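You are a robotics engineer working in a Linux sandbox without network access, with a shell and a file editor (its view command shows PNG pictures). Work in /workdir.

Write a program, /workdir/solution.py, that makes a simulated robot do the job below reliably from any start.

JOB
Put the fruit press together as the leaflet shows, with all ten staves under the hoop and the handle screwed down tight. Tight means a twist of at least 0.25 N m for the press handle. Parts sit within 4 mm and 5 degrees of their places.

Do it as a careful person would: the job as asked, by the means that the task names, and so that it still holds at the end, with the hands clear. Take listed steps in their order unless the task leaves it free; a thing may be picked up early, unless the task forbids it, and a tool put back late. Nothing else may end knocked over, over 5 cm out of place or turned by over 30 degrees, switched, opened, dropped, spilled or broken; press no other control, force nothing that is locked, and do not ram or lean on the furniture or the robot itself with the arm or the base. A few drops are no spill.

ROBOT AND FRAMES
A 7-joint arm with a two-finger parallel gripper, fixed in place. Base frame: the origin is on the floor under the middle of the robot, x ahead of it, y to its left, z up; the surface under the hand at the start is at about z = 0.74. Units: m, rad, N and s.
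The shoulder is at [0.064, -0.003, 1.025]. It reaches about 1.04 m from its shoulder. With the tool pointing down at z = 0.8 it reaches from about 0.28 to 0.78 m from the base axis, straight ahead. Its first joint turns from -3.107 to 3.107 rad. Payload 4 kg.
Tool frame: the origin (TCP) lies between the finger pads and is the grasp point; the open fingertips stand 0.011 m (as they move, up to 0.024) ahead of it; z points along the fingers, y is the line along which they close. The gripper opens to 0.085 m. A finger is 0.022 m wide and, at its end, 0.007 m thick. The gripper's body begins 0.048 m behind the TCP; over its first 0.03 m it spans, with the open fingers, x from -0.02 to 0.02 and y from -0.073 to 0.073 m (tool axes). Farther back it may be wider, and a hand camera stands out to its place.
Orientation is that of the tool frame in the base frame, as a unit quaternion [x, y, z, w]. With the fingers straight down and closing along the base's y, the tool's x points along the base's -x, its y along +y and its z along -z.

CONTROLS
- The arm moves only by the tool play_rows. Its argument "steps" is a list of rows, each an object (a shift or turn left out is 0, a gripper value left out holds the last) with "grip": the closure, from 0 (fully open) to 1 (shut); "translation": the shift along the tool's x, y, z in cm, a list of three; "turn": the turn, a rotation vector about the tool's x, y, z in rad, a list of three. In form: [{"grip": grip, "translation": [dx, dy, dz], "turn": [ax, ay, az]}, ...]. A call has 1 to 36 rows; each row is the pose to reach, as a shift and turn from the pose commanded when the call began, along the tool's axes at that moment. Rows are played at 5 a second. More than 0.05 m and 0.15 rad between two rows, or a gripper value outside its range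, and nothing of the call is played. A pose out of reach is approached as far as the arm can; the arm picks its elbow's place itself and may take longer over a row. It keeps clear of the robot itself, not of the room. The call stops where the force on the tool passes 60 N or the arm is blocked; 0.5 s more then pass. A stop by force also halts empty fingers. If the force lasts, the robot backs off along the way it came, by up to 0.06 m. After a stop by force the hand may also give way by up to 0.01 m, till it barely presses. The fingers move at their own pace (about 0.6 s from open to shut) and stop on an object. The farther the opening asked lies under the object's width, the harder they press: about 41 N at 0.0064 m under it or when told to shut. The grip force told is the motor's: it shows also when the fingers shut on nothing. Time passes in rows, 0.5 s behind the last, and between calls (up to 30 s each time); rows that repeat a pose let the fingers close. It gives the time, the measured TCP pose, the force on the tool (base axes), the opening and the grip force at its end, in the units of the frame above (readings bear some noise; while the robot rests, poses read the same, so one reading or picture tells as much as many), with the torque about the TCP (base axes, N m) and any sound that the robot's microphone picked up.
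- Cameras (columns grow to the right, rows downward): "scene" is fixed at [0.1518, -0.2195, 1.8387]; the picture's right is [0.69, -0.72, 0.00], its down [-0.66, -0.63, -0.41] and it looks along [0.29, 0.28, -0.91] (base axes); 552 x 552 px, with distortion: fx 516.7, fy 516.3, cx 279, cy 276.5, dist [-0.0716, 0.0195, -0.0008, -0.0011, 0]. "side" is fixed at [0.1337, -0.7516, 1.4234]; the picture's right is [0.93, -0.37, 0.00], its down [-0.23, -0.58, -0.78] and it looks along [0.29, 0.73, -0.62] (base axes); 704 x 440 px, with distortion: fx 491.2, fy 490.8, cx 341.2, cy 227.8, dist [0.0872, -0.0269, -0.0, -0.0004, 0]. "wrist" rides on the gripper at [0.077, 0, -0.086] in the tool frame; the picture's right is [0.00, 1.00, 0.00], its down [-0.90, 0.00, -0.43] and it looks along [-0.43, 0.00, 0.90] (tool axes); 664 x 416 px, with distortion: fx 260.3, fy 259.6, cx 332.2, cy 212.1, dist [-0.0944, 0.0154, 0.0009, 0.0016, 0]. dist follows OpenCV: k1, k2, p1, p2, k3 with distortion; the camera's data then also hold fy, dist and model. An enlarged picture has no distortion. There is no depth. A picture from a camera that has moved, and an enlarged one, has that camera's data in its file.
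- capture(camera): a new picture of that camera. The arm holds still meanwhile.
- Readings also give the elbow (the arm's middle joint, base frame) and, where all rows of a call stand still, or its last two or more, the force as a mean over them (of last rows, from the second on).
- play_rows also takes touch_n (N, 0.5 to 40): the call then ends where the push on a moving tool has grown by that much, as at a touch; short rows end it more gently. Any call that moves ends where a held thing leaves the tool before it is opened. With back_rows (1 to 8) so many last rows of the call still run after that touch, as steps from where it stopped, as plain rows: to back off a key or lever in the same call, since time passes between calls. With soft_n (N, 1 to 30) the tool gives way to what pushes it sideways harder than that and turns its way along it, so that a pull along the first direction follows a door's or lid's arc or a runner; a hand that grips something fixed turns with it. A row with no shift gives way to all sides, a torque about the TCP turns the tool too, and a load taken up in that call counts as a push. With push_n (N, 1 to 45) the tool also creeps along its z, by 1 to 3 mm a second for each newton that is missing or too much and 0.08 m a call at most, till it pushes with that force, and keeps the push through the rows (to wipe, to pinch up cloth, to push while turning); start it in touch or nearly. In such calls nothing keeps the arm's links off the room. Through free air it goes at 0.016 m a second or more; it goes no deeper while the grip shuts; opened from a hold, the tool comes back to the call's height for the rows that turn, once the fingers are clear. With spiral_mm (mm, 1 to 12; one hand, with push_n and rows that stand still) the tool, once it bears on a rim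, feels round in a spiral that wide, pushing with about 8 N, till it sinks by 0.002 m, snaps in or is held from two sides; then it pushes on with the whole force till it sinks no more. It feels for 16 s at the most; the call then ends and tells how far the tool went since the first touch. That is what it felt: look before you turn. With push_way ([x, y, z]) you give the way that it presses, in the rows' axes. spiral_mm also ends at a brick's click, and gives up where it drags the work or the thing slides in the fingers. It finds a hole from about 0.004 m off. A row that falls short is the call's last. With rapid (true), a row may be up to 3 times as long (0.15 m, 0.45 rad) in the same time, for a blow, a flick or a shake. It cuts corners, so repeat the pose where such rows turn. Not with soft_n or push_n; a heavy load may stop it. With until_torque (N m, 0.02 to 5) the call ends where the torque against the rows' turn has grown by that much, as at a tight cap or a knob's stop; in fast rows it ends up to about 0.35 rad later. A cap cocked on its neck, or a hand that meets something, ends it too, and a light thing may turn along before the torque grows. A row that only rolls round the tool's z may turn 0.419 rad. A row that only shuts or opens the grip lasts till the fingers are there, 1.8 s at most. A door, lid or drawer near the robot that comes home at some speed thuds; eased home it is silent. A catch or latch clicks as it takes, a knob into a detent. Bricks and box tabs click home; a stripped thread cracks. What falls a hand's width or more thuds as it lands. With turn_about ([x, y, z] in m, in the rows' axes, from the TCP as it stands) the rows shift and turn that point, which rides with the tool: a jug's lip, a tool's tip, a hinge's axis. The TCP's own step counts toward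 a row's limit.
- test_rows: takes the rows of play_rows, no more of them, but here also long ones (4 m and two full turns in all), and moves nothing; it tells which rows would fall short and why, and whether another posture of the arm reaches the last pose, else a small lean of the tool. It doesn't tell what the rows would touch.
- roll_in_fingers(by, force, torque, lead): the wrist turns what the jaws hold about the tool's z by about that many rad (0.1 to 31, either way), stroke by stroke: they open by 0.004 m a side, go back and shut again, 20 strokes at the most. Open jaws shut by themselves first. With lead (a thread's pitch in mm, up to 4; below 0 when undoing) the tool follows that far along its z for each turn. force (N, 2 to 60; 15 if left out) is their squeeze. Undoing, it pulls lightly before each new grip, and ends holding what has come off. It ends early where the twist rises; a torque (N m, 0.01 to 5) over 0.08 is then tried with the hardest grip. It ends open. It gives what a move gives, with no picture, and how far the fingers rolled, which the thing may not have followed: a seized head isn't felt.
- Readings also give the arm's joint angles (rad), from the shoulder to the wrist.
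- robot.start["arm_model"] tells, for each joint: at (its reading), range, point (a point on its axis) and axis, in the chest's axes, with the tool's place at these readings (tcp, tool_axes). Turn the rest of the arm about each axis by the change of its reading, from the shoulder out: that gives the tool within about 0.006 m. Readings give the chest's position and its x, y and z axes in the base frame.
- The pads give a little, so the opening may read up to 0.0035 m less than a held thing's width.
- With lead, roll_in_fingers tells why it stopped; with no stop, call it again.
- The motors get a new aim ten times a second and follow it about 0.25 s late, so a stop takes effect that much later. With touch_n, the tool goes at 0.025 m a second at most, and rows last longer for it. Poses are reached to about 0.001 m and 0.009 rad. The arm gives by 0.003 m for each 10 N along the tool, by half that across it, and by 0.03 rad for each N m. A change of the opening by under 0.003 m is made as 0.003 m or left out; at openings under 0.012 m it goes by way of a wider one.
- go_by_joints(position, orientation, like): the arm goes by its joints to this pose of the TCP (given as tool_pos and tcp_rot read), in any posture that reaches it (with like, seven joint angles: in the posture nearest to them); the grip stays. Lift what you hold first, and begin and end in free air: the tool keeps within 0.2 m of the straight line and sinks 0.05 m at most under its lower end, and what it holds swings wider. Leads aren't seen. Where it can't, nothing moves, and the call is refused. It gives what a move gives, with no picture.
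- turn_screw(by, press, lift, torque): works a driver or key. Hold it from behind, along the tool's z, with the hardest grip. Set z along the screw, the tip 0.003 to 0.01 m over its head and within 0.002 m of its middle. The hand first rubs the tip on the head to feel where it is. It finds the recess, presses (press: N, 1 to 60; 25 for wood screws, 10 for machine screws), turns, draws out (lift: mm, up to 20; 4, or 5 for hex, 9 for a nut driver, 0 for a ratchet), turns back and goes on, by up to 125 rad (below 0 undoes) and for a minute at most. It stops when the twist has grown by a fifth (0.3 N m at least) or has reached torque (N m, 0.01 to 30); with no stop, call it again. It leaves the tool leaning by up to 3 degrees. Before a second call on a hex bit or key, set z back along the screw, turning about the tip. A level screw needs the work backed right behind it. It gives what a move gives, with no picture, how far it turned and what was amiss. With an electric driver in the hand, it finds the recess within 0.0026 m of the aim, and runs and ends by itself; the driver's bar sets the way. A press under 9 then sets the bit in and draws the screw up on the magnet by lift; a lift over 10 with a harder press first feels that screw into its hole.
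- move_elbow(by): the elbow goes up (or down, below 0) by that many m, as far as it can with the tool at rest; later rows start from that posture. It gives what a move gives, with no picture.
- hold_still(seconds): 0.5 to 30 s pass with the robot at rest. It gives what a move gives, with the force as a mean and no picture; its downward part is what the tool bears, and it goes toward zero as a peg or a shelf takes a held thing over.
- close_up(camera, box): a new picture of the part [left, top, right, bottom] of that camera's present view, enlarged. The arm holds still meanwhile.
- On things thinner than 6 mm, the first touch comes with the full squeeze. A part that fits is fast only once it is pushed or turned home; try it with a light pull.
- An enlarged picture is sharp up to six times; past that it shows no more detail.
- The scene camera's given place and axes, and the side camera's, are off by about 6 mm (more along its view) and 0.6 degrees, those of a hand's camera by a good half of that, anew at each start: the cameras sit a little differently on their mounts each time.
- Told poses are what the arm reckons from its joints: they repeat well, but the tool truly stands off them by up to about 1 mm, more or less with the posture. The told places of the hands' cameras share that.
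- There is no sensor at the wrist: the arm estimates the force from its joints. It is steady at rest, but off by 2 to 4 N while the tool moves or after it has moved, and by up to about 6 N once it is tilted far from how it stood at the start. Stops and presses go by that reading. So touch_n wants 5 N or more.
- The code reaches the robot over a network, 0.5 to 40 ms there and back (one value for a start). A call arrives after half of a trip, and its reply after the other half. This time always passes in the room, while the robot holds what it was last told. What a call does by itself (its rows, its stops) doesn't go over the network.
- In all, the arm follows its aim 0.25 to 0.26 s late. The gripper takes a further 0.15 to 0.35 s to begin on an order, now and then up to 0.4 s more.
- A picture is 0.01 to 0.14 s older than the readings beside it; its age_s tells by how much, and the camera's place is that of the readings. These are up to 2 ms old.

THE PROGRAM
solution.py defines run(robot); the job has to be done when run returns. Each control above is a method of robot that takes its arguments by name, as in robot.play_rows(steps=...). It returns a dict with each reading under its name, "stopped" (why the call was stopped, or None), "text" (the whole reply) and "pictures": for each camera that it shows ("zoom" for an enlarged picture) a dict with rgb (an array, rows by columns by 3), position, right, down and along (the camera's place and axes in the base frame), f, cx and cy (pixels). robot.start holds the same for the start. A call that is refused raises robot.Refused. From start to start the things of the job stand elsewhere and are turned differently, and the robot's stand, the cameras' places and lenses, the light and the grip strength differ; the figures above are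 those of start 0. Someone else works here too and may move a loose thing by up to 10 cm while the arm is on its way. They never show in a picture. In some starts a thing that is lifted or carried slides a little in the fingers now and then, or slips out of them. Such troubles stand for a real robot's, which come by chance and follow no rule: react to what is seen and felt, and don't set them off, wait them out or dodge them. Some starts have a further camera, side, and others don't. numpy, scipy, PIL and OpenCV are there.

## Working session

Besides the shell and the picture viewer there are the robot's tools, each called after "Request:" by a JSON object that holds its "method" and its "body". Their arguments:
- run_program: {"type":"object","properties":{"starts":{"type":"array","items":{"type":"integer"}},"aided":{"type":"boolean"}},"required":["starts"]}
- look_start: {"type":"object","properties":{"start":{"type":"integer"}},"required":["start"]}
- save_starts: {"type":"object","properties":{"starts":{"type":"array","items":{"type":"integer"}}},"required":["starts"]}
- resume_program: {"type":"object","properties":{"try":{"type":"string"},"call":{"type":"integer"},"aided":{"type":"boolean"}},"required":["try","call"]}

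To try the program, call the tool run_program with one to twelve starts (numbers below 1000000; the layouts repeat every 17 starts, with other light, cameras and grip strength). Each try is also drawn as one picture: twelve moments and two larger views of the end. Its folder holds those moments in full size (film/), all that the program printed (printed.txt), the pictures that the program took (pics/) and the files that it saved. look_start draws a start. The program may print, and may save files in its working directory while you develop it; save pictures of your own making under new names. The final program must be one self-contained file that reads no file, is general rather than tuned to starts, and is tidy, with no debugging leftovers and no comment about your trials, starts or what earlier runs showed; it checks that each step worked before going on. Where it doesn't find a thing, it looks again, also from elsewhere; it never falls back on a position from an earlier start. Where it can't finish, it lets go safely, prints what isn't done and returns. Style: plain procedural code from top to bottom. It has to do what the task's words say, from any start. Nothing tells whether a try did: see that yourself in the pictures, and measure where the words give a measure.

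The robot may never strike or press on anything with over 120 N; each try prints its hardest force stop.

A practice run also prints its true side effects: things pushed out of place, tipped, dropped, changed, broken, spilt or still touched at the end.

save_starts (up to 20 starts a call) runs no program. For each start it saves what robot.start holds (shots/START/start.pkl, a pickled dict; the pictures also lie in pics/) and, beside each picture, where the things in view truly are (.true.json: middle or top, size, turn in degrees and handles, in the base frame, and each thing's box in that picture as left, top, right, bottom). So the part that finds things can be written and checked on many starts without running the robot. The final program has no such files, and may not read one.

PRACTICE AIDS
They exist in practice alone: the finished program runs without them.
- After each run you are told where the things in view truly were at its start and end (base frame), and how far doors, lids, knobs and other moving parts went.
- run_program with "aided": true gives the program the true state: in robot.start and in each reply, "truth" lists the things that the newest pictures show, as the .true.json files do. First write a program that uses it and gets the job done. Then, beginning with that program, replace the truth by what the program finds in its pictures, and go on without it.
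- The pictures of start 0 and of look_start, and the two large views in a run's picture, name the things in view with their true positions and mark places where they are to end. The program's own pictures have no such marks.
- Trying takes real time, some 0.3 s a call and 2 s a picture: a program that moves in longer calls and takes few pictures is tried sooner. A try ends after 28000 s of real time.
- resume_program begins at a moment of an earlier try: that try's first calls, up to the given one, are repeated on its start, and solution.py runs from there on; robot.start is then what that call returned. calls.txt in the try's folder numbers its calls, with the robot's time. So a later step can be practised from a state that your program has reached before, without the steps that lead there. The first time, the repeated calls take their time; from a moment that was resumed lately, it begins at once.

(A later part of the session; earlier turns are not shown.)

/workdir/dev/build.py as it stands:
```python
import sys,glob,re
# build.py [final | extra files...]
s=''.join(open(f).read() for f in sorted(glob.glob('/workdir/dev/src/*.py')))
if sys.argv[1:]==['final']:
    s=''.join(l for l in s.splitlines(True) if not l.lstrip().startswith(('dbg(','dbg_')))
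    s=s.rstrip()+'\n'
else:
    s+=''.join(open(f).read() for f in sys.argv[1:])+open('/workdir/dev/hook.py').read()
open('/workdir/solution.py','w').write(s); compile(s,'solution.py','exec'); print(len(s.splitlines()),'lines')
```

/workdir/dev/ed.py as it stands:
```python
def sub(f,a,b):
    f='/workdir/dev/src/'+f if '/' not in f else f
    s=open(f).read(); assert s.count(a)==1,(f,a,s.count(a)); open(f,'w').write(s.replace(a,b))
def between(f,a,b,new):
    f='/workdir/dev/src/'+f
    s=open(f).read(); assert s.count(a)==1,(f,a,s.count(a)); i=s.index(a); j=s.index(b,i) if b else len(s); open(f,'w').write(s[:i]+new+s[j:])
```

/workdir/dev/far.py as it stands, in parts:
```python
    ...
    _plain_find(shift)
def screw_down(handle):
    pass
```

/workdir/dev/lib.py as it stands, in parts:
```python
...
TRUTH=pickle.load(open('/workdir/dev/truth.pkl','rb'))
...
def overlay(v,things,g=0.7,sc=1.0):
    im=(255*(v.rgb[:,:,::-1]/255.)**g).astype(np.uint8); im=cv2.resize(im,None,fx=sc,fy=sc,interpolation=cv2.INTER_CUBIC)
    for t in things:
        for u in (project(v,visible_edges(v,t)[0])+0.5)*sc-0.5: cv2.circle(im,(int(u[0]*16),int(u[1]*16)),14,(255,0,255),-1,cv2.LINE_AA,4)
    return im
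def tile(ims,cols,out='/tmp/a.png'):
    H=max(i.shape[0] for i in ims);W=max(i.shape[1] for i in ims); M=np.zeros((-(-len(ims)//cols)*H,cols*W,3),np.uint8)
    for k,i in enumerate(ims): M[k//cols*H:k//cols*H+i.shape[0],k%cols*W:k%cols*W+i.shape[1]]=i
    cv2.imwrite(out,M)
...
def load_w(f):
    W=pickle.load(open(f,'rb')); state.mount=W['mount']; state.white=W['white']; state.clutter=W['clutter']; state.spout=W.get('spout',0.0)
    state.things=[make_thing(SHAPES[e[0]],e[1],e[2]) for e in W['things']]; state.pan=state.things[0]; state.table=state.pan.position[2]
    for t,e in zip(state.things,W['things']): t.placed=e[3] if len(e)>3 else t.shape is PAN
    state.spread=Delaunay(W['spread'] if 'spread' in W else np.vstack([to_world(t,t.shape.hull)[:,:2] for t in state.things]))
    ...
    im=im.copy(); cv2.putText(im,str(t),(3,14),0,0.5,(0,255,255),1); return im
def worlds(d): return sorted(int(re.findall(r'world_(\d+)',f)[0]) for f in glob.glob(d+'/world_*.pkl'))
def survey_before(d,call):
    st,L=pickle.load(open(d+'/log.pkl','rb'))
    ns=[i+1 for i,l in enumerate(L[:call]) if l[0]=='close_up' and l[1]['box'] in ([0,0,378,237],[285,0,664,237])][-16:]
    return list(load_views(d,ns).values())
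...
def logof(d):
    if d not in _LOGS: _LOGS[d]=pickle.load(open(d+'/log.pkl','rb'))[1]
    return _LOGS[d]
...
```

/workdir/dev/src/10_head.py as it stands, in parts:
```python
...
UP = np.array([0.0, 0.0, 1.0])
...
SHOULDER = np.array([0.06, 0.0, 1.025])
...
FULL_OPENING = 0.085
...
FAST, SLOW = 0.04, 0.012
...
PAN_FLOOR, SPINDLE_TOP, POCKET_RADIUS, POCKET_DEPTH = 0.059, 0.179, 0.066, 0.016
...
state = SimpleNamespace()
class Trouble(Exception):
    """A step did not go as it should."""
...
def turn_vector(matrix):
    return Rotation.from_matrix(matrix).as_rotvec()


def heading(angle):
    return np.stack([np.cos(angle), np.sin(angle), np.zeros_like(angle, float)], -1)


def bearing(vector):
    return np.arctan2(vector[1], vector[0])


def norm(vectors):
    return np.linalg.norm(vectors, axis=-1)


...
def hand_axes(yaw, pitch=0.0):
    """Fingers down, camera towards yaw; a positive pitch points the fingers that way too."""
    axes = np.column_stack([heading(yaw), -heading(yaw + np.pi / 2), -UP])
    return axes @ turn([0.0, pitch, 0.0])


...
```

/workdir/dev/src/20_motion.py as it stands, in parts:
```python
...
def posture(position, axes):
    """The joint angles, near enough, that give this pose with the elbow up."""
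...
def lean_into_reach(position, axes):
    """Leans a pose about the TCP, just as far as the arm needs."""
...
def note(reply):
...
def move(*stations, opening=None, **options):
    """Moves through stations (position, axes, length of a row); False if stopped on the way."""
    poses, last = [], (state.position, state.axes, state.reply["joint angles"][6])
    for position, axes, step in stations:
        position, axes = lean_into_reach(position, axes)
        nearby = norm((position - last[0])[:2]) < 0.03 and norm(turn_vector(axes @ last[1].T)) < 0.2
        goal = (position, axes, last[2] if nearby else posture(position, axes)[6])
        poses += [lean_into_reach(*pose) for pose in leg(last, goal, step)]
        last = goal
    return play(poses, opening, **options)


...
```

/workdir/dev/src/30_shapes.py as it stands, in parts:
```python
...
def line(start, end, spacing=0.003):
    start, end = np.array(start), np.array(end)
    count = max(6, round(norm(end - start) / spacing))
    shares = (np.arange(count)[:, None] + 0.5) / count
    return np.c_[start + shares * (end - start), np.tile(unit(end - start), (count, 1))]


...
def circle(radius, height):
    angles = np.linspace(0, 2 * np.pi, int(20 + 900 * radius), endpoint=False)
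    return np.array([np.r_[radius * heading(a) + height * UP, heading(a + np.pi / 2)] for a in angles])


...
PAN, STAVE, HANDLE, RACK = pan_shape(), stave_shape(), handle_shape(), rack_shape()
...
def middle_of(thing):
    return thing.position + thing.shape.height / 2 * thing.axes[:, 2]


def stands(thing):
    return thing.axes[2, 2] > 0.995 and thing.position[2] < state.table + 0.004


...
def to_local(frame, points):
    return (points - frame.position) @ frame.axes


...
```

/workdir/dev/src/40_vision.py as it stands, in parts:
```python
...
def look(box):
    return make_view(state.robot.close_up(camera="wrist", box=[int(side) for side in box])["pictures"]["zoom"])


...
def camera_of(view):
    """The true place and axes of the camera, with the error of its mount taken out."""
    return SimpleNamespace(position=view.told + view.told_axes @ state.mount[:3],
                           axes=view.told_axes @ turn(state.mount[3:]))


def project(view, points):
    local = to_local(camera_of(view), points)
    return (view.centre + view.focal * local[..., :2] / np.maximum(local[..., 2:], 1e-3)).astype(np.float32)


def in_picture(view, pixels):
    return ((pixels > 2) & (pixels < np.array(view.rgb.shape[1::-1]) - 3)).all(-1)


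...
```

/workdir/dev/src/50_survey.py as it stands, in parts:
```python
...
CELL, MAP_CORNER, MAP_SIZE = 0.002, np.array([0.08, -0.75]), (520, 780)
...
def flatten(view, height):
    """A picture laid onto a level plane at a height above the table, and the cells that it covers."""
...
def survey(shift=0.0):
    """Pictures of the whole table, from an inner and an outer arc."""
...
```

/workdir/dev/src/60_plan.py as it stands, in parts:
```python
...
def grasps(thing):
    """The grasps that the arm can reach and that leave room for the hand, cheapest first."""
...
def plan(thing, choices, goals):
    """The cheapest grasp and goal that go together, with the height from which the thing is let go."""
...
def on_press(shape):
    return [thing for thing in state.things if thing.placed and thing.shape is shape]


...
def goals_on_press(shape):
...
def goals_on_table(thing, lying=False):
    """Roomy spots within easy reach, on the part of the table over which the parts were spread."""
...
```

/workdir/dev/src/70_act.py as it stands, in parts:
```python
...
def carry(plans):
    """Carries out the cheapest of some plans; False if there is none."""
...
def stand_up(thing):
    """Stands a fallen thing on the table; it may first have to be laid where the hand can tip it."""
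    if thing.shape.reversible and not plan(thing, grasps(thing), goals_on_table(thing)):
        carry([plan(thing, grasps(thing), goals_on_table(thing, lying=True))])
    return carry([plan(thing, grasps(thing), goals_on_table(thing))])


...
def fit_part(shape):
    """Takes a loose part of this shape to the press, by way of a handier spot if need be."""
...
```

```bash
cd /workdir/dev; for s in 147 149 153 144; do echo == $s; grep -E "SHOVE|TROUBLE" ../runs/024_start$s/dbg.txt | cut -c1-140 | head -14; done; cat > /tmp/q9.py <<'E'
exec(open('/workdir/dev/lib.py').read())
d='/workdir/runs/024_start147'; W=worlds(d); print(W)
load_w(d+'/world_%d.pkl'%W[2]); V=survey_before(d,W[2])
p=np.array([0.272,-0.066,0.74+0.093])
ims=[]
for k,v in enumerate(V):
    u=project(v,p); print(k,u,in_picture(v,u),in_picture(v,project(v,p-0.09*UP)),camera_of(v).position)
    if k<8: ims.append(overlay(v,[t for t in state.things],sc=0.5))
tile(ims,4)
E
python3 /tmp/q9.py
```

```text
== 147
 40  50.2 SHOVE pressing disc [ 0.5985 -0.5534  0.7399] [ 0.6683 -0.6251  0.7399] 0.8721885349353087
 56  96.8 SHOVE stave [ 0.3682 -0.0367  0.7399] [ 0.2721 -0.0645  0.7399] 0.22173316466026086
 73 124.3 SHOVE hoop [ 0.8755 -0.2385  0.7399] [ 0.9715 -0.2666  0.7399] 0.9497093083426567
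 89 154.1 TROUBLE the hoop is not where it was put [ 0.9439 -0.3339  0.8183] 0.024 None
374 664.4 TROUBLE no stave is to be seen where the hand can get at it [ 0.634  -0.179   0.9347] 0.0208 None
432 783.9 TROUBLE no stave is to be seen where the hand can get at it [ 0.5013 -0.0276  1.02  ] 0.0853 None
490 909.0 TROUBLE no stave is to be seen where the hand can get at it [ 0.4704 -0.0891  1.0198] 0.0853 None
570 1087.0 TROUBLE no stave is to be seen where the hand can get at it [ 0.494 -0.021  1.02 ] 0.0853 None
641 1253.6 TROUBLE no stave is to be seen where the hand can get at it [ 0.5386 -0.1089  1.0195] 0.0853 None
689 1355.2 TROUBLE no stave is to be seen where the hand can get at it [ 0.4717 -0.0892  1.0208] 0.0853 None
770 1545.0 TROUBLE no stave is to be seen where the hand can get at it [ 0.5131 -0.0015  1.0198] 0.0853 None
828 1683.2 TROUBLE no stave is to be seen where the hand can get at it [ 0.4665 -0.0002  1.0207] 0.0853 None
881 1803.2 TROUBLE no stave is to be seen where the hand can get at it [ 0.5383 -0.1106  1.02  ] 0.0853 None
949 1938.1 TROUBLE no stave is to be seen where the hand can get at it [ 0.5859 -0.2504  1.026 ] 0.0853 None
== 149
 40  49.7 SHOVE pressing disc [ 0.7305 -0.5517  0.7401] [ 0.8077 -0.6152  0.7401] 0.968266557006167
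 57 101.7 SHOVE stave [ 0.3122 -0.0824  0.7401] [ 0.2748 -0.006   0.7401] 0.21490064088585847
 76 134.6 SHOVE hoop [ 0.8991 -0.3418  0.7401] [ 0.9917 -0.3795  0.7401] 1.00607592894021
 76 134.6 SHOVE hoop [ 0.8991 -0.3418  0.7401] [ 0.9991 -0.3405  0.7401] 0.998941353711626
 76 134.6 SHOVE hoop [ 0.8991 -0.3418  0.7401] [ 0.9697 -0.4126  0.7401] 0.998941353711626
 76 134.6 SHOVE hoop [ 0.8991 -0.3418  0.7401] [ 0.9907 -0.3017  0.7401] 0.9783800001936807
 92 168.4 TROUBLE the hoop is not where it was put [ 0.9461 -0.3602  0.8162] 0.0239 None
368 686.8 TROUBLE no stave is to be seen where the hand can get at it [ 0.6101 -0.3538  0.9351] 0.0212 None
442 861.4 TROUBLE no stave is to be seen where the hand can get at it [ 0.5112 -0.1413  1.0205] 0.0851 None
558 1158.7 TROUBLE no stave is to be seen where the hand can get at it [ 0.5083 -0.1402  1.0193] 0.0851 None
628 1343.0 TROUBLE the hoop is not where it was seen [ 0.9422 -0.3616  0.8156] 0.0255 None
691 1513.8 TROUBLE no stave is to be seen where the hand can get at it [ 0.5344 -0.0813  1.0207] 0.0851 None
752 1667.4 TROUBLE the stave is not where it was seen [ 0.5948 -0.0279  0.8373] 0.0432 None
803 1761.1 TROUBLE no stave is to be seen where the hand can get at it [ 0.58   -0.3523  1.0272] 0.0851 None
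== 153
 41  50.9 SHOVE stave [0.6577 0.4803 0.74  ] [0.7051 0.5684 0.74  ] 0.8598097854450227
 58  98.5 SHOVE stave [0.3203 0.0985 0.74  ] [0.2805 0.0068 0.74  ] 0.22065005544420446
137 291.2 TROUBLE the drain plate has slipped from the grip [ 0.4681 -0.3511  0.7997] 0.0 None
203 456.6 TROUBLE the fingers did not close on the drain plate [ 0.4715 -0.3518  0.7714] 0.0 None
489 970.8 TROUBLE no stave is to be seen where the hand can get at it [ 0.5853 -0.0696  0.9368] 0.0208 None
1028 1838.9 TROUBLE the stave has slipped from the grip [ 0.5328 -0.1321  1.0434] 0.0 thud
1105 1993.7 TROUBLE no stave is to be seen where the hand can get at it [0.559  0.0053 0.9365] 0.0208 None
1176 2152.7 TROUBLE no stave is to be seen where the hand can get at it [0.4259 0.0272 1.0197] 0.0853 None
1248 2304.0 TROUBLE no stave is to be seen where the hand can get at it [0.4929 0.0838 1.0206] 0.0853 None
1318 2451.8 TROUBLE no stave is to be seen where the hand can get at it [0.4547 0.0304 1.0208] 0.0853 None
1382 2588.8 TROUBLE no stave is to be seen where the hand can get at it [0.4863 0.0844 1.0193] 0.0853 None
1444 2721.0 TROUBLE no stave is to be seen where the hand can get at it [0.4524 0.028  1.02  ] 0.0853 None
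1516 2883.9 TROUBLE no stave is to be seen where the hand can get at it [0.4659 0.1063 1.0214] 0.0853 None
1595 3071.4 TROUBLE no stave is to be seen where the hand can get at it [0.4924 0.083  1.02  ] 0.0853 None
== 144
 41  50.5 SHOVE block [0.7268 0.5758 0.7399] [0.8024 0.6412 0.7399] 0.980998226171804
110 214.7 TROUBLE the pressing disc has slipped from the grip [ 0.7264 -0.2062  0.9882] 0.0207 thud
164 305.2 TROUBLE the block is not where it was seen [0.4019 0.5141 0.8092] 0.0632 None
306 535.8 TROUBLE the arm was stopped on its way [0.4745 0.1211 0.9885] 0.0242 None
315 541.5 TROUBLE the hand was stopped on its way up [0.4722 0.1168 1.0173] 0.0242 None
375 642.0 TROUBLE the stave has slipped from the grip [0.6352 0.1877 1.0012] 0.0 thud
519 859.4 TROUBLE the collar has slipped from the grip [ 0.7227 -0.3441  0.8818] 0.0 None
[131, 432, 490, 570, 641, 689, 770, 828, 881, 949, 1011, 1064]
0 [516.0498 425.2997] False True [ 0.4047 -0.3178  1.2385]
1 [  9.3426 425.881 ] False True [ 0.4047 -0.3177  1.2385]
2 [618.8286 413.8413] False True [ 0.5211 -0.0658  1.24  ]
3 [113.1729 414.3678] False True [ 0.5211 -0.0659  1.24  ]
4 [711.5257 452.5546] False False [0.4802 0.2054 1.2403]
5 [206.7938 453.4396] False False [0.4802 0.2053 1.2403]
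6 [745.1993 516.4818] False False [0.2908 0.4064 1.2397]
7 [240.8276 518.0692] False False [0.2909 0.4064 1.2397]
8 [790.4719 789.8644] False False [0.367  0.3902 1.2662]
9 [286.5568 794.1177] False False [0.3669 0.3902 1.2662]
10 [729.543  703.8311] False False [0.5168 0.1951 1.2651]
11 [225.0097 707.3535] False False [0.5168 0.1952 1.2651]
12 [635.2612 653.7901] False False [ 0.5524 -0.0473  1.2658]
13 [129.7705 656.7556] False False [ 0.5524 -0.0472  1.2658]
14 [533.8773 655.592 ] False False [ 0.4705 -0.2759  1.2661]
15 [ 27.3739 658.4691] False False [ 0.4705 -0.2758  1.2661]
```

View /tmp/a.png

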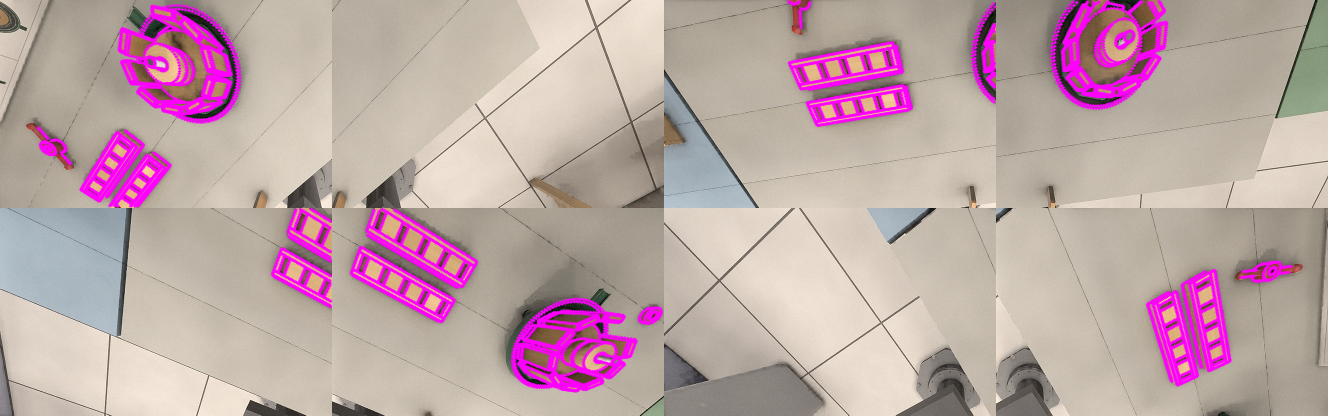

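```bash
cd /workdir/dev && sed -n '/^2[89][0-9] /,/^33[0-9] /p' ../runs/024_start144/dbg.txt | cut -c1-170 | head -30; cat > /tmp/q1.py <<'E'
exec(open('/workdir/dev/lib.py').read())
L=logof('/workdir/runs/024_start144')
for i in range(298,322):
    n,k,e=L[i]
    if 'tool_pos' in e: print(i+1,n,len(k.get('steps',[])),np.array(e['tool_pos']),np.array(e['joint angles']),e['width'],e.get('stopped'), [x for x in e['text'].split('\n') if 'reach' in x])
E
python3 /tmp/q1.py; echo; awk '$1>=489 && $1<=1030' ../runs/024_start153/dbg.txt | grep -E " plan | drag " | cut -c1-150
```

```text
280 493.6 is_at stave 0.99 1.2
280 493.6 plan stave press 0.21 lean 0.0 0.0 gap 0.0 width 0.012
284 501.3 pick stave [0.5168 0.5051 0.7399] [-0.4948 -0.52    0.    ] 0.98
286 505.1 grip 0.0121 28.4 [-0.2769  0.3397 -0.7591] [-0.9, -0.8, 1.0]
291 515.2 held [-0.1602 -0.3639 -1.893 ] [-0.0056 -0.0019  0.0006] [1.   0.96 0.92 0.88]
294 520.1 panshift [0.1362 0.2636 0.    ] 0.92
295 520.1 held [ 0.1135  0.2391 -0.3634] [-0.0014 -0.0015 -0.0001] [1.   0.96 0.92 0.88]
295 520.1 over [-0.1995 -0.4216 20.9035] [ 0.0015  0.0019 -0.0033]
296 523.1 down [ 1.1805 -0.1909  1.0973] [-0.007  -0.0068  0.0039] [-2.1, -0.6, 1.4]
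299 525.0 is_at stave 0.99 1.4
299 525.0 plan stave press 0.21 lean 0.0 0.0 gap 0.0 width 0.012
306 535.8 TROUBLE the arm was stopped on its way [0.4745 0.1211 0.9885] 0.0242 None
315 541.5 TROUBLE the hand was stopped on its way up [0.4722 0.1168 1.0173] 0.0242 None
348 585.6 rack 0.0235 [0.95 0.95 0.75 0.72 0.55 0.46 0.27]
348 585.6 hoop 0.018 [0.9]
348 585.6 handle 0.015 [0.89 0.4  0.33]
348 585.6 collar 0.011 [0.96]
348 585.6 stave 0.093 [0.91 0.9  0.89 0.89 0.87 0.87 0.5  0.49 0.43 0.41 0.36 0.36]
352 603.2 confirm stave [0.476  0.1338 0.7874] [0. 0. 1.] True 0.87 0.96
352 603.2 world saved
352 603.2 plan stave press 0.27 lean 0.0 0.0 gap 0.0 width 0.012
355 610.1 pick stave [0.476  0.1338 0.7399] [-0.5364  0.2437  0.    ] 0.99
357 613.6 grip 0.0121 28.8 [0.1968 0.417  0.5409] [-1.7, -1.4, -0.6]
360 618.8 held [ 0.6558  1.0569 -0.1763] [ 0.0023 -0.0021 -0.0002] [0.94 0.92 0.88 0.86]
363 623.8 panshift [-0.0404  0.1162  0.    ] 0.93
364 623.8 held [-0.5135 -0.1331 -0.4064] [ 0.0005 -0.0033 -0.0016] [0.96 0.92 0.88 0.84]
364 623.8 over [ 0.2627 -0.2903 20.8329] [-0.0016  0.0021 -0.0001]
365 626.8 down [0.4832 0.234  1.2229] [ 0.0025 -0.0058 -0.0001] [0.3, 0.7, 3.1]
368 629.4 is_at stave 0.95 1.7
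368 629.4 plan stave press 0.26 lean 0.0 0.0 gap 0.0 width 0.012
301 play_rows 20 [0.4759 0.1223 0.9882] [ 1.007  1.234  2.11   1.644  1.995 -2.051 -3.06 ] 0.0242 None ['out of reach, approached as far as the arm can: row 19 (row 19: joint 6, 7 at its end (1 is at the shoulder); short by 0.005 m and 0.087 rad)']
302 move_elbow 0 [0.4759 0.122  0.9884] [ 1.007  1.232  2.108  1.644  1.997 -2.051 -3.06 ] 0.0242 None ['out of reach, approached as far as the arm can: row 1']
303 play_rows 10 [0.4753 0.1211 0.989 ] [ 1.005  1.232  2.11   1.646  1.998 -2.051 -3.065] 0.0242 None ['out of reach, approached as far as the arm can: row 3 (row 3: joint 6, 7 at its end (1 is at the shoulder); short by 0.006 m and 0.105 rad)']
304 move_elbow 0 [0.4753 0.1212 0.9891] [ 1.005  1.232  2.11   1.646  1.998 -2.051 -3.065] 0.0242 None ['out of reach, approached as far as the arm can: row 1']
305 play_rows 10 [0.4745 0.121  0.9883] [ 1.007  1.232  2.11   1.649  1.998 -2.049 -3.063] 0.0242 None ['out of reach, approached as far as the arm can: row 3 (row 3: joint 6, 7 at its end (1 is at the shoulder); short by 0.007 m and 0.105 rad)']
306 move_elbow 0 [0.4745 0.1211 0.9885] [ 1.011  1.232  2.114  1.658  1.997 -2.044 -3.06 ] 0.0242 None ['out of reach, approached as far as the arm can: row 1']
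309 hold_still 0 [0.4745 0.121  0.9884] [ 1.011  1.232  2.114  1.658  1.997 -2.046 -3.06 ] 0.0242 None []
310 play_rows 3 [0.4739 0.1197 0.9974] [ 1.009  1.215  2.119  1.642  2.009 -2.051 -3.061] 0.0242 None ['out of reach, approached as far as the arm can: row 1 (row 1: joint 6, 7 at its end (1 is at the shoulder); short by 0.01 m and 0.0 rad)']
311 move_elbow 0 [0.4738 0.1197 0.9972] [ 1.009  1.215  2.119  1.642  2.009 -2.051 -3.061] 0.0242 None ['out of reach, approached as far as the arm can: row 1']
312 play_rows 2 [0.4731 0.1182 1.0082] [ 1.007  1.192  2.126  1.621  2.026 -2.059 -3.058] 0.0242 None ['out of reach, approached as far as the arm can: row 1 (row 1: joint 6, 7 at its end (1 is at the shoulder); short by 0.013 m and 0.0 rad)']
313 move_elbow 0 [0.4732 0.1183 1.008 ] [ 1.007  1.192  2.124  1.621  2.025 -2.059 -3.058] 0.0242 None ['out of reach, approached as far as the arm can: row 1']
314 play_rows 2 [0.4721 0.117  1.0174] [ 1.014  1.164  2.121  1.613  2.044 -2.049 -3.06 ] 0.0242 None ['out of reach, approached as far as the arm can: row 1 (row 1: joint 6, 7 at its end (1 is at the shoulder); short by 0.01 m and 0.0 rad)']
315 move_elbow 0 [0.4722 0.1168 1.0173] [ 1.014  1.164  2.119  1.613  2.044 -2.049 -3.06 ] 0.0242 None ['out of reach, approached as far as the arm can: row 1']
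318 hold_still 0 [0.4722 0.1168 1.0173] [ 1.014  1.164  2.119  1.613  2.044 -2.049 -3.06 ] 0.0242 None []
319 play_rows 2 [0.4715 0.1159 1.0237] [ 1.012  1.152  2.124  1.6    2.053 -2.054 -3.063] 0.0242 None ['out of reach, approached as far as the arm can: row 1 (row 1: joint 6, 7 at its end (1 is at the shoulder); short by 0.006 m and 0.0 rad)']
320 move_elbow 0 [0.4715 0.116  1.0234] [ 1.012  1.152  2.124  1.6    2.053 -2.056 -3.063] 0.0242 None ['out of reach, approached as far as the arm can: row 1']
321 play_rows 1 [0.4702 0.1142 1.0331] [ 1.016  1.133  2.133  1.592  2.065 -2.058 -3.053] 0.0242 None ['out of reach, approached as far as the arm can: row 1 (row 1: joint 6, 7 at its end (1 is at the shoulder); short by 0.011 m and 0.0 rad)']
322 play_rows 18 [0.2802 0.3255 1.1399] [ 1.894  0.668  1.861  1.377  2.461 -1.897 -2.477] 0.085 None ["out of reach, approached as far as the arm can: row 15 (row 15: the arm would meet the robot's body; short by 0.007 m and 0.035 rad)"]

556 1117.7 plan stave [ 0.48 -0.24  0.74] 0.92 lean 0.0 0.0 gap 0.0 width 0.012
572 1146.1 plan stave press 0.13 lean 0.0 0.0 gap 0.0 width 0.012
588 1169.6 plan stave [ 0.48 -0.24  0.74] 0.85 lean 0.0 0.0 gap 0.0 width 0.012
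604 1194.6 plan stave [0.36 0.38 0.74] 0.98 lean 0.0 0.0 gap 0.0 width 0.012
621 1221.8 plan stave [ 0.42 -0.32  0.74] 0.91 lean 0.0 0.0 gap 0.0 width 0.012
638 1249.2 plan stave press 0.06 lean 0.0 0.0 gap 0.0 width 0.012
654 1274.4 plan stave [ 0.48 -0.24  0.74] 0.88 lean 0.0 0.0 gap 0.0 width 0.012
670 1298.0 plan stave press 0.06 lean 0.0 0.0 gap 0.0 width 0.012
686 1322.6 plan stave [ 0.48 -0.24  0.74] 0.88 lean 0.0 0.0 gap 0.0 width 0.012
702 1346.5 plan stave press 0.06 lean 0.0 0.0 gap 0.0 width 0.012
718 1370.8 plan stave [ 0.48 -0.24  0.74] 0.88 lean 0.0 0.0 gap 0.0 width 0.012
734 1394.4 plan stave press 0.06 lean 0.0 0.0 gap 0.0 width 0.012
750 1418.6 plan stave [ 0.48 -0.24  0.74] 0.88 lean 0.0 0.0 gap 0.0 width 0.012
766 1442.3 plan stave press 0.06 lean 0.0 0.0 gap 0.0 width 0.012
782 1467.3 plan stave [ 0.48 -0.24  0.74] 0.88 lean 0.0 0.0 gap 0.0 width 0.012
798 1490.9 plan stave press 0.06 lean 0.0 0.0 gap 0.0 width 0.012
814 1515.0 plan stave [ 0.48 -0.24  0.74] 0.88 lean 0.0 0.0 gap 0.0 width 0.012
830 1538.7 plan stave press 0.06 lean 0.0 0.0 gap 0.0 width 0.012
846 1563.2 plan stave [ 0.48 -0.24  0.74] 0.88 lean 0.0 0.0 gap 0.0 width 0.012
862 1586.7 plan stave press 0.06 lean 0.0 0.0 gap 0.0 width 0.012
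878 1611.5 plan stave [ 0.48 -0.24  0.74] 0.88 lean 0.0 0.0 gap 0.0 width 0.012
894 1634.6 plan stave press 0.06 lean 0.0 0.0 gap 0.0 width 0.012
910 1658.8 plan stave [ 0.48 -0.24  0.74] 0.88 lean 0.0 0.0 gap 0.0 width 0.012
926 1682.2 plan stave press 0.06 lean 0.0 0.0 gap 0.0 width 0.012
942 1706.6 plan stave [ 0.48 -0.24  0.74] 0.88 lean 0.0 0.0 gap 0.0 width 0.012
958 1730.4 plan stave press 0.06 lean 0.0 0.0 gap 0.0 width 0.012
974 1755.0 plan stave [ 0.48 -0.24  0.74] 0.88 lean 0.0 0.0 gap 0.0 width 0.012
990 1778.8 plan stave press 0.06 lean 0.0 0.0 gap 0.0 width 0.012
1006 1803.3 plan stave [ 0.48 -0.24  0.74] 0.88 lean 0.0 0.0 gap 0.0 width 0.012
1021 1826.5 plan stave press 0.06 lean 0.0 0.0 gap 0.0 width 0.012
```

```bash
cd /workdir/dev && for s in 147 149 150 152; do echo == $s; grep -A8 -E "plan hoop" ../runs/024_start$s/dbg.txt | grep -v -E "panshift|stopped" | cut -c1-150 | head -22; done
```

```text
== 147
 73 124.3 plan hoop [ 0.9715 -0.2666  0.7399] 1.01 lean 0.8 0.8 gap 0.0 width 0.014
 77 132.4 pick hoop [ 0.8755 -0.2385  0.7399] [0.2072 0.5027 0.    ] 0.71
 79 136.2 grip 0.0147 39.9 [-0.1809 -0.4831  0.0719] [2.7, 0.7, 2.4]
 83 146.8 held [-2.2882 -0.7536 -3.7175] [ 0.0083 -0.0017  0.0061] [0.32 0.7  0.68 0.62]
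 85 148.9 held [ 0.3313 -0.3106 -0.061 ] [-0.0047 -0.0004 -0.0021] [0.8  0.77 0.73 0.67]
 85 148.9 over [ 0.2778 -0.9666  6.3693] [-0.0073  0.0024 -0.001 ]
 86 151.9 down [0.6359 0.5361 1.2171] [ 0.0028 -0.0035 -0.0008] [2.9, 0.2, 2.1]
 89 154.1 is_at hoop 0.78 0.4
 89 154.1 TROUBLE the hoop is not where it was put [ 0.9439 -0.3339  0.8183] 0.024 None
== 149
 76 134.6 plan hoop [ 0.9907 -0.3017  0.7401] 1.13 lean 0.9 0.9 gap 0.0 width 0.014
 80 145.7 pick hoop [ 0.8991 -0.3418  0.7401] [-0.2171  0.4945  0.    ] 0.63
 82 149.4 grip 0.0145 23.3 [-0.3096  0.1273 -0.2552] [-1.0, -0.9, 0.6]
 86 162.1 held [-2.3353  0.0708 -4.8466] [0.0035 0.0254 0.0036] [0.51 0.72 0.69 0.64]
 88 164.2 held [ 1.0086 -0.7271  0.8089] [-0.0146 -0.0196 -0.0005] [0.69 0.71 0.64 0.64]
 88 164.2 over [1.2543 0.3911 3.9014] [-0.0013  0.0184 -0.0127]
 89 166.1 down [ 1.2116 -0.5057  1.6571] [ 0.0029  0.0025 -0.0062] [-1.6, -1.7, 1.0]
 92 168.4 is_at hoop 0.68 1.6
 92 168.4 TROUBLE the hoop is not where it was put [ 0.9461 -0.3602  0.8162] 0.0239 None
--
624 1333.3 plan hoop [ 0.34   -0.44    0.7401] 1.46 lean 0.88 0.9 gap 0.0 width 0.014
628 1343.0 pick hoop [ 0.9847 -0.3008  0.7482] [4.6328 0.5007 0.    ] 0.44
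628 1343.0 TROUBLE the hoop is not where it was seen [ 0.9422 -0.3616  0.8156] 0.0255 None
657 1370.6 rack 0.0235 [0.96 0.91 0.67 0.52 0.48 0.48 0.45]
657 1370.6 hoop 0.018 [0.55 0.24 0.23]
657 1370.6 handle 0.015 [0.87 0.41 0.33]
657 1370.6 collar 0.011 [0.77 0.48 0.44 0.4  0.37]
657 1370.6 stave 0.093 [0.49 0.48 0.42 0.41 0.34]
657 1370.6 is_at stave 0.29 2.8
== 150
 39  47.7 plan hoop [ 0.9921 -0.1945  0.7399] 0.96 lean 0.8 0.8 gap 0.0 width 0.014
 43  75.9 pick hoop [ 0.9324 -0.1143  0.7399] [-0.1707  0.8871  0.    ] 0.79
 45  79.7 grip 0.0148 20.9 [-0.2219 -0.6673 -0.8016] [-0.9, 2.0, -0.2]
 49  89.6 held [-1.3738 -0.329  -3.9609] [ 0.014  -0.     -0.0028] [0.58 0.81 0.76 0.73]
 51  91.2 held [ 0.0242 -0.266   0.2973] [-0.0041 -0.004  -0.0012] [0.8  0.75 0.72 0.66]
 51  91.2 over [-0.7532  0.1219  0.7774] [-0.0017  0.0049 -0.0059]
 52  93.6 down [-0.9298 -0.3229  0.5324] [0.0008 0.0053 0.004 ] [1.1, 4.1, 1.0]
 55  95.6 is_at hoop 0.84 1.3
 55  95.6 SHOVE collar [ 0.7108 -0.4542  0.7399] [ 0.7928 -0.5114  0.7399] 0.8935981928700945
--
331 566.9 plan hoop press 1.23 lean 0.8 0.8 gap 0.004 width 0.014
335 575.5 pick hoop [ 0.9919 -0.1953  0.7399] [-0.7294  0.5958  0.    ] 0.75
337 579.2 grip 0.0144 21.1 [ 0.321   0.0671 -0.4016] [2.0, 3.8, 1.0]
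341 588.5 held [-1.1356  0.8886 -3.1187] [-0.0024 -0.0055  0.0153] [0.64 0.71 0.66 0.62]
344 590.0 held [0.0055 0.0842 0.4317] [-0.0048  0.0074 -0.0036] [0.75 0.73 0.67 0.64]
344 590.0 over [ 0.5729  0.0749 19.9798] [ 0.0013 -0.0102  0.0039]
345 592.9 down [0.1986 0.4679 7.8675] [ 0.0042  0.0015 -0.0068] [-0.4, -1.0, 3.1]
348 596.0 is_at hoop 0.87 0.6
== 152
 62 110.3 plan hoop [ 0.9645 -0.2047  0.7393] 0.87 lean 0.7 0.7 gap 0.0 width 0.014
 66 119.1 pick hoop [ 0.8669 -0.1826  0.7393] [-0.8934  0.6248  0.    ] 0.73
 68 122.6 grip 0.014 23.9 [0.8794 0.5626 0.6504] [-0.2, 0.2, 1.3]
 72 132.5 held [-1.833   1.1617 -4.0659] [ 0.0094 -0.0035 -0.0118] [0.49 0.72 0.7  0.66]
 74 133.9 held [-0.8971  0.1406  0.5926] [-0.0007 -0.0009 -0.0027] [0.72 0.67 0.65 0.6 ]
 74 133.9 over [-0.3198  0.1141  5.1058] [ 0.0004 -0.0001  0.0082]
 75 135.8 down [ 0.2438 -0.9819  1.4427] [-0.0051  0.     -0.0004] [-1.5, 1.3, 0.1]
 78 138.1 is_at hoop 0.78 0.4
106 168.3 rack 0.0235 [0.95 0.92 0.77 0.73 0.73 0.53 0.49]
--
346 590.6 plan hoop press 1.06 lean 0.7 0.7 gap 0.002 width 0.014
350 600.1 pick hoop [ 0.9653 -0.2056  0.7393] [-0.5152  0.5077  0.    ] 0.77
352 604.6 grip 0.0144 23.9 [-0.0365  0.2624 -0.5496] [-0.3, 0.3, 0.9]
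357 617.3 held [-1.6311 -0.0985 -4.1956] [ 0.0163 -0.0003 -0.0059] [0.55 0.66 0.63 0.59]
360 618.7 held [-0.2831 -0.2381 -0.3843] [-0.0005  0.0014 -0.0025] [0.74 0.7  0.64 0.6 ]
360 618.7 over [ 0.078  -0.8087 18.7044] [0.0004 0.0027 0.0074]
361 621.6 down [-0.2919 -1.0031  6.011 ] [ 0.0051 -0.0076 -0.0023] [-3.7, -1.3, 6.7]
364 624.5 is_at hoop 0.88 1.1
```

```bash
cd /workdir/dev && cat > /tmp/q10.py <<'E'
exec(open('/workdir/dev/lib.py').read())
d='/workdir/runs/024_start147'; W=worlds(d)
load_w(d+'/world_%d.pkl'%W[0]); V=survey_before(d,W[0]); state.mount=np.zeros(6)
import copy
def fake(az,r,pitch):
    pos=np.r_[SHOULDER[:2],1.15]+r*heading(az); ax=hand_axes(az,pitch); p2,ax2=lean_into_reach(pos,ax)
    out=[]
    for v in V[:2]:
        u=copy.copy(v); u.told=pos+ax2@to_local(v.hand,v.told); u.told_axes=ax2@v.hand.axes.T@v.told_axes; out.append(u)
    return out
def cover(st,h):
    return sum(np.logical_or(*[flatten(v,h)[1] for v in fake(*s)]).astype(int) for s in st)
old=[(a,0.39,0) for a in (0.9,0.3,-0.3,-0.9)]+[(a,0.47,0.5) for a in (-0.75,-0.25,0.25,0.75)]
new=old+[(0.45,0.3,0),(-0.45,0.3,0)]
for s in new: print(s,posture(np.r_[SHOULDER[:2],1.15]+s[1]*heading(s[0]),hand_axes(s[0],s[2])))
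ims=[]
for st in (old,new):
    for h in (0.093,0.012):
        c=cover(st,h); im=np.array([[0,0,160],[0,140,255],[120,220,120],[60,160,60],[30,110,30]],np.uint8)[np.minimum(c,4)]
        for k in range(17):
            for e in TRUTH[k]:
                if (e['name']=='oak stave')==(h>0.05): cv2.circle(im,tuple(((np.array(e['centre'][:2])-MAP_CORNER)/CELL).astype(int)),2,(255,255,255),-1)
        cv2.line(im,(80,0),(80,780),(0,0,0)); ims.append(cv2.resize(im[::-1],None,fx=0.65,fy=0.65))
tile(ims,4)
E
python3 /tmp/q10.py; cat > /tmp/q1.py <<'E'
exec(open('/workdir/dev/lib.py').read())
np.set_printoptions(precision=2)
for d in sorted(glob.glob('/workdir/runs/02[0-4]_start*')):
  try: L=logof(d)
  except: continue
  was=False
  for i,(n,k,e) in enumerate(L):
    if 'joint angles' in e:
        f=e['joint angles'][5]<0
        if f!=was: print(d[-12:],i+1,n,np.array(e['tool_pos']),np.array(e['joint angles']))
        was=f
E
python3 /tmp/q1.py
```

```text
(0.9, 0.39, 0) [ 0.9     0.1823  0.      1.3224 -0.      1.6369 -0.    ]
(0.3, 0.39, 0) [ 0.3     0.1823  0.      1.3224 -0.      1.6369  0.    ]
(-0.3, 0.39, 0) [-0.3     0.1823  0.      1.3224 -0.      1.6369 -0.    ]
(-0.9, 0.39, 0) [-0.9     0.1823  0.      1.3224 -0.      1.6369  0.    ]
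(-0.75, 0.47, 0.5) [-0.75    0.0192  0.      1.6281 -0.      0.9943  0.    ]
(-0.25, 0.47, 0.5) [-0.25    0.0192  0.      1.6281  0.      0.9943 -0.    ]
(0.25, 0.47, 0.5) [ 0.25    0.0192  0.      1.6281 -0.      0.9943 -0.    ]
(0.75, 0.47, 0.5) [ 0.75    0.0192  0.      1.6281  0.      0.9943 -0.    ]
(0.45, 0.3, 0) [ 0.45   -0.0335  0.      1.5596 -0.      1.6155  0.    ]
(-0.45, 0.3, 0) [-0.45   -0.0335  0.      1.5596 -0.      1.6155 -0.    ]
024_start144 50 play_rows [0.59 0.46 0.99] [ 1.58  0.96  1.35  1.84  1.07 -0.61 -1.81]
024_start144 51 play_rows [0.79 0.64 0.78] [ 0.78  1.5  -0.03  0.4   0.77  0.33 -0.86]
024_start144 217 play_rows [0.57 0.2  0.99] [ 0.05  0.35 -0.02  2.18  1.23 -0.59 -0.72]
024_start144 324 go_by_joints [0.28 0.33 1.14] [ 0.91  0.19 -0.08  1.35  0.01  1.6  -0.11]
024_start149 48 play_rows [ 0.62 -0.46  0.99] [-0.33  0.64  0.49  1.63  1.72 -0.14 -1.97]
024_start149 85 play_rows [ 0.94 -0.36  0.79] [-0.38  1.44 -0.22  0.47  0.75  0.39 -0.63]
```

View /tmp/a.png

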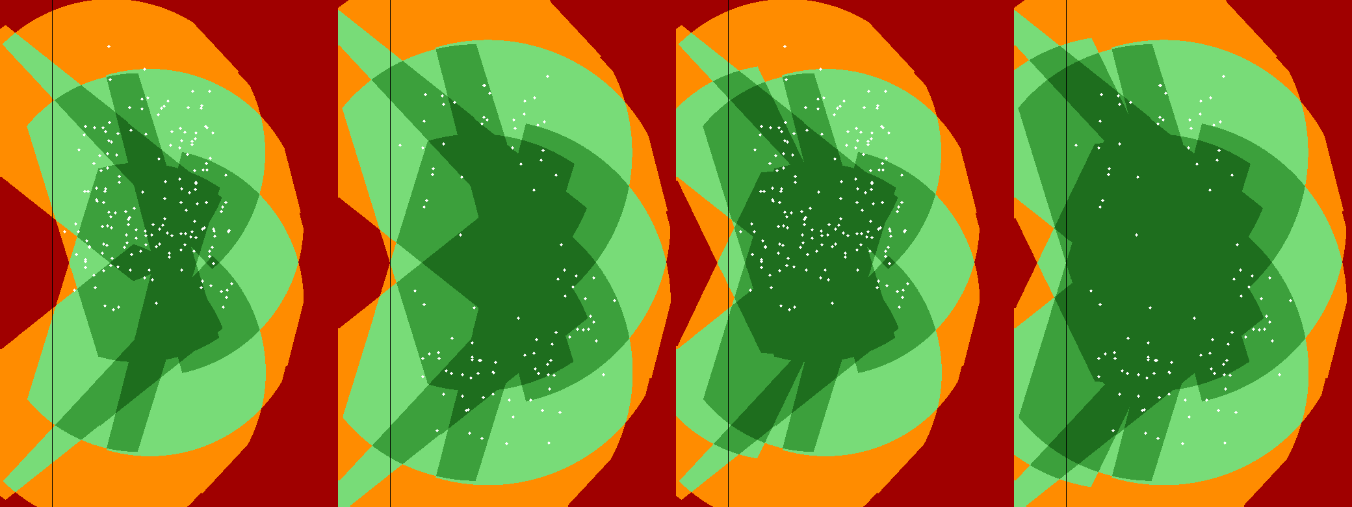

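```bash
cd /workdir/dev && python3 - <<'E'
exec(open('ed.py').read())
between('50_survey.py','def survey(shift','def press_views','''def survey(shift):
    """Pictures of the whole table, from an inner and an outer arc."""
    side = 1 if state.position[1] > 0 else -1
    inner = [(0.9, 0.39, 0.0), (0.5, 0.36, -0.12), (0.25, 0.39, 0.0), (-0.25, 0.39, 0.0), (-0.5, 0.36, -0.12),
             (-0.9, 0.39, 0.0)]
    outer = [(azimuth, 0.47, 0.5) for azimuth in (-1.0, -0.5, 0.0, 0.5, 1.0)]
    views = []
    for azimuth, radius, pitch in inner + outer:
        travel(*lookout(side * azimuth + shift, radius, pitch), FULL_OPENING)
        views += [look(np.tile(state.lens.size, 2) * box) for box in ([0, 0, 0.57, 0.57], [0.43, 0, 1, 0.57])]
    return views


''')
between('20_motion.py','def arm_roll',None,'''def lookout(azimuth, radius, pitch):
    """A pose high above everything on the table."""
    return np.r_[SHOULDER[:2], state.table + 0.41] + radius * heading(azimuth), hand_axes(azimuth, pitch)


def raise_elbow(limit):
    """Takes the elbow back up if the upper arm has rolled past a limit."""
    if abs(state.reply["joint angles"][2]) > limit:
        with suppress(state.robot.Refused):
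            note(state.robot.move_elbow(by=0.3))


def route(position, axes, opening=None):
    """Moves by way of the free air above the press, and keeps back from the leaflet; False if stopped."""
    level = state.table + SPINDLE_TOP + (0.125 if state.held and state.held.shape is STAVE else 0.07)
    stations = []
    for end, end_axes in ((state.position, state.axes), (position, axes)):
        high = np.r_[end[:2], max(end[2], level)]
        back = max(norm((high - SHOULDER)[:2]) - 0.62, 0.0) * heading(bearing(high - SHOULDER))
        stations.append([(end, end_axes, 0.025), (high, end_axes, FAST), (high - back, end_axes, FAST)])
    return move(*stations[0][1:], *stations[1][::-1], opening=opening)


def untwist(limit):
    """Brings the arm back to its plain posture, high above the table, if it has rolled or its wrist has flipped."""
    joints = state.reply["joint angles"]
    if abs(joints[2]) > limit or joints[5] < 0:
        position, axes = lookout(np.clip(bearing(state.position - SHOULDER), -0.8, 0.8), 0.42, 0.0)
        route(position, state.axes)
        if state.position[2] > state.table + 0.3:
            with suppress(state.robot.Refused):
                note(state.robot.go_by_joints(position=position.tolist(), like=posture(position, axes).tolist(),
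                                              orientation=Rotation.from_matrix(axes).as_quat().tolist()))


def travel(position, axes, opening=None):
    """Goes to a pose; where the arm's joints can't follow, puts its posture right and tries again."""
    for limit in (1.2, 0.5, 0.0):
        if not state.held:
            untwist(limit)
        if route(position, axes, opening):
            raise_elbow(0.9)
            return
        if state.reply["stopped"]:
            break
        raise_elbow(0.2)
    raise Trouble("the arm was stopped on its way")


def rise(height):
    """Goes straight up until the TCP is so high above the table."""
    for _ in range(3):
        if move((np.r_[state.position[:2], max(state.table + height, state.position[2])], state.axes, 0.025)):
            return
        if state.reply["stopped"]:
            break
        raise_elbow(0.2)
    raise Trouble("the hand was stopped on its way up")


''')
between('70_act.py','def fit_part','def set_down','''def fit_part(shape):
    """Gets one more part of this shape onto the press, by way of a handier spot if need be."""
    count = len(on_press(shape))
    for _ in range(6):
        fallen = [thing for thing in state.things if not thing.placed and not stands(thing)]
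        for thing in sorted(fallen, key=lambda thing: -middle_of(thing)[2]):
            stand_up(thing)
        loose = [thing for thing in state.things if thing.shape is shape and not thing.placed]
        goals = goals_on_press(shape)
        choices = [(thing, grasps(thing)) for thing in loose if goals and stands(thing)]
        if not (carry([plan(thing, ways, goals) for thing, ways in choices])
                or carry([plan(thing, ways, goals_on_table(thing)) for thing, ways in choices])
                or any(map(drag, loose)) or any(map(make_room, loose))):
            break
        if len(on_press(shape)) > count:
            return
    raise Trouble(f"no {shape.name} is to be seen where the hand can get at it")


''')
E
sed -i 's/\[-16:\]/[-NV:]/; s/^def worlds/NV=22\ndef worlds/' lib.py
cat >> /tmp/q10.py <<'E'
new=[(0.9, 0.39, 0.0), (0.5, 0.36, -0.12), (0.25, 0.39, 0.0), (-0.25, 0.39, 0.0), (-0.5, 0.36, -0.12),(-0.9, 0.39, 0.0)]+[(a, 0.47, 0.5) for a in (-1.0, -0.5, 0.0, 0.5, 1.0)]
print(posture(*lookout(0.5,0.36,-0.12)))
ims=[]
for h in (0.093,0.012):
        c=cover(new,h); im=np.array([[0,0,160],[0,140,255],[120,220,120],[60,160,60],[30,110,30]],np.uint8)[np.minimum(c,4)]
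        for k in range(17):
            for e in TRUTH[k]:
                if (e['name']=='oak stave')==(h>0.05): cv2.circle(im,tuple(((np.array(e['centre'][:2])-MAP_CORNER)/CELL).astype(int)),2,(255,255,255),-1)
        cv2.line(im,(80,0),(80,780),(0,0,0)); ims.append(cv2.resize(im[::-1],None,fx=0.65,fy=0.65))
tile(ims,2)
E
sed -i 's/^d=/NV=16; d=/' /tmp/q10.py; python3 /tmp/q10.py | tail -1
```

```text
[ 0.5     0.1992  0.      1.3087 -0.      1.7537 -0.    ]
```

View /tmp/a.png

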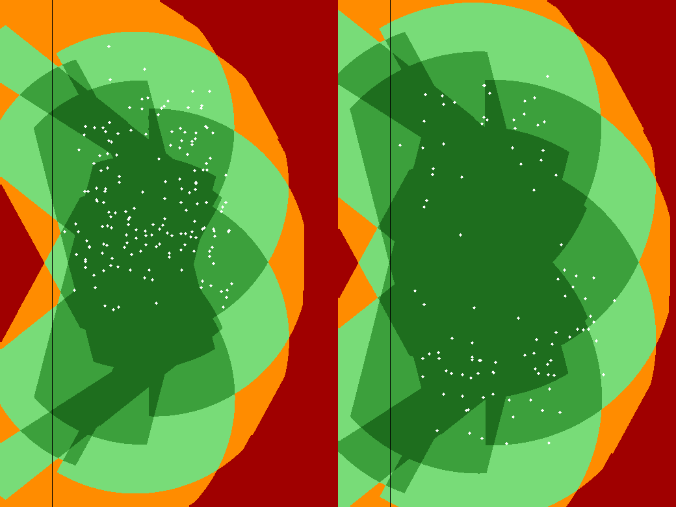

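```bash
cd /workdir/dev && python3 - <<'E'
exec(open('ed.py').read())
sub('20_motion.py','''        nearby = norm((position - last[0])[:2]) < 0.03 and norm(turn_vector(axes @ last[1].T)) < 0.2
        goal = (position, axes, last[2] if nearby else posture(position, axes)[6])
''','''        alike = (abs(bearing(position - SHOULDER) - bearing(last[0] - SHOULDER)) < 0.1
                 and norm(turn_vector(axes @ last[1].T)) < 0.2)
        goal = (position, axes, last[2] if alike else posture(position, axes)[6])
''')
sub('20_motion.py','lookout(np.clip(bearing(state.position - SHOULDER), -0.8, 0.8), 0.42, 0.0)','lookout(bearing(state.position - SHOULDER), 0.42, 0.0)')
sub('/workdir/dev/far.py',"def screw_down(handle):\n    pass\n","def screw_down(handle):\n    pass\nMOST_SETBACKS = 6\n")
E
python3 build.py far.py
```

```text
1656 lines
```

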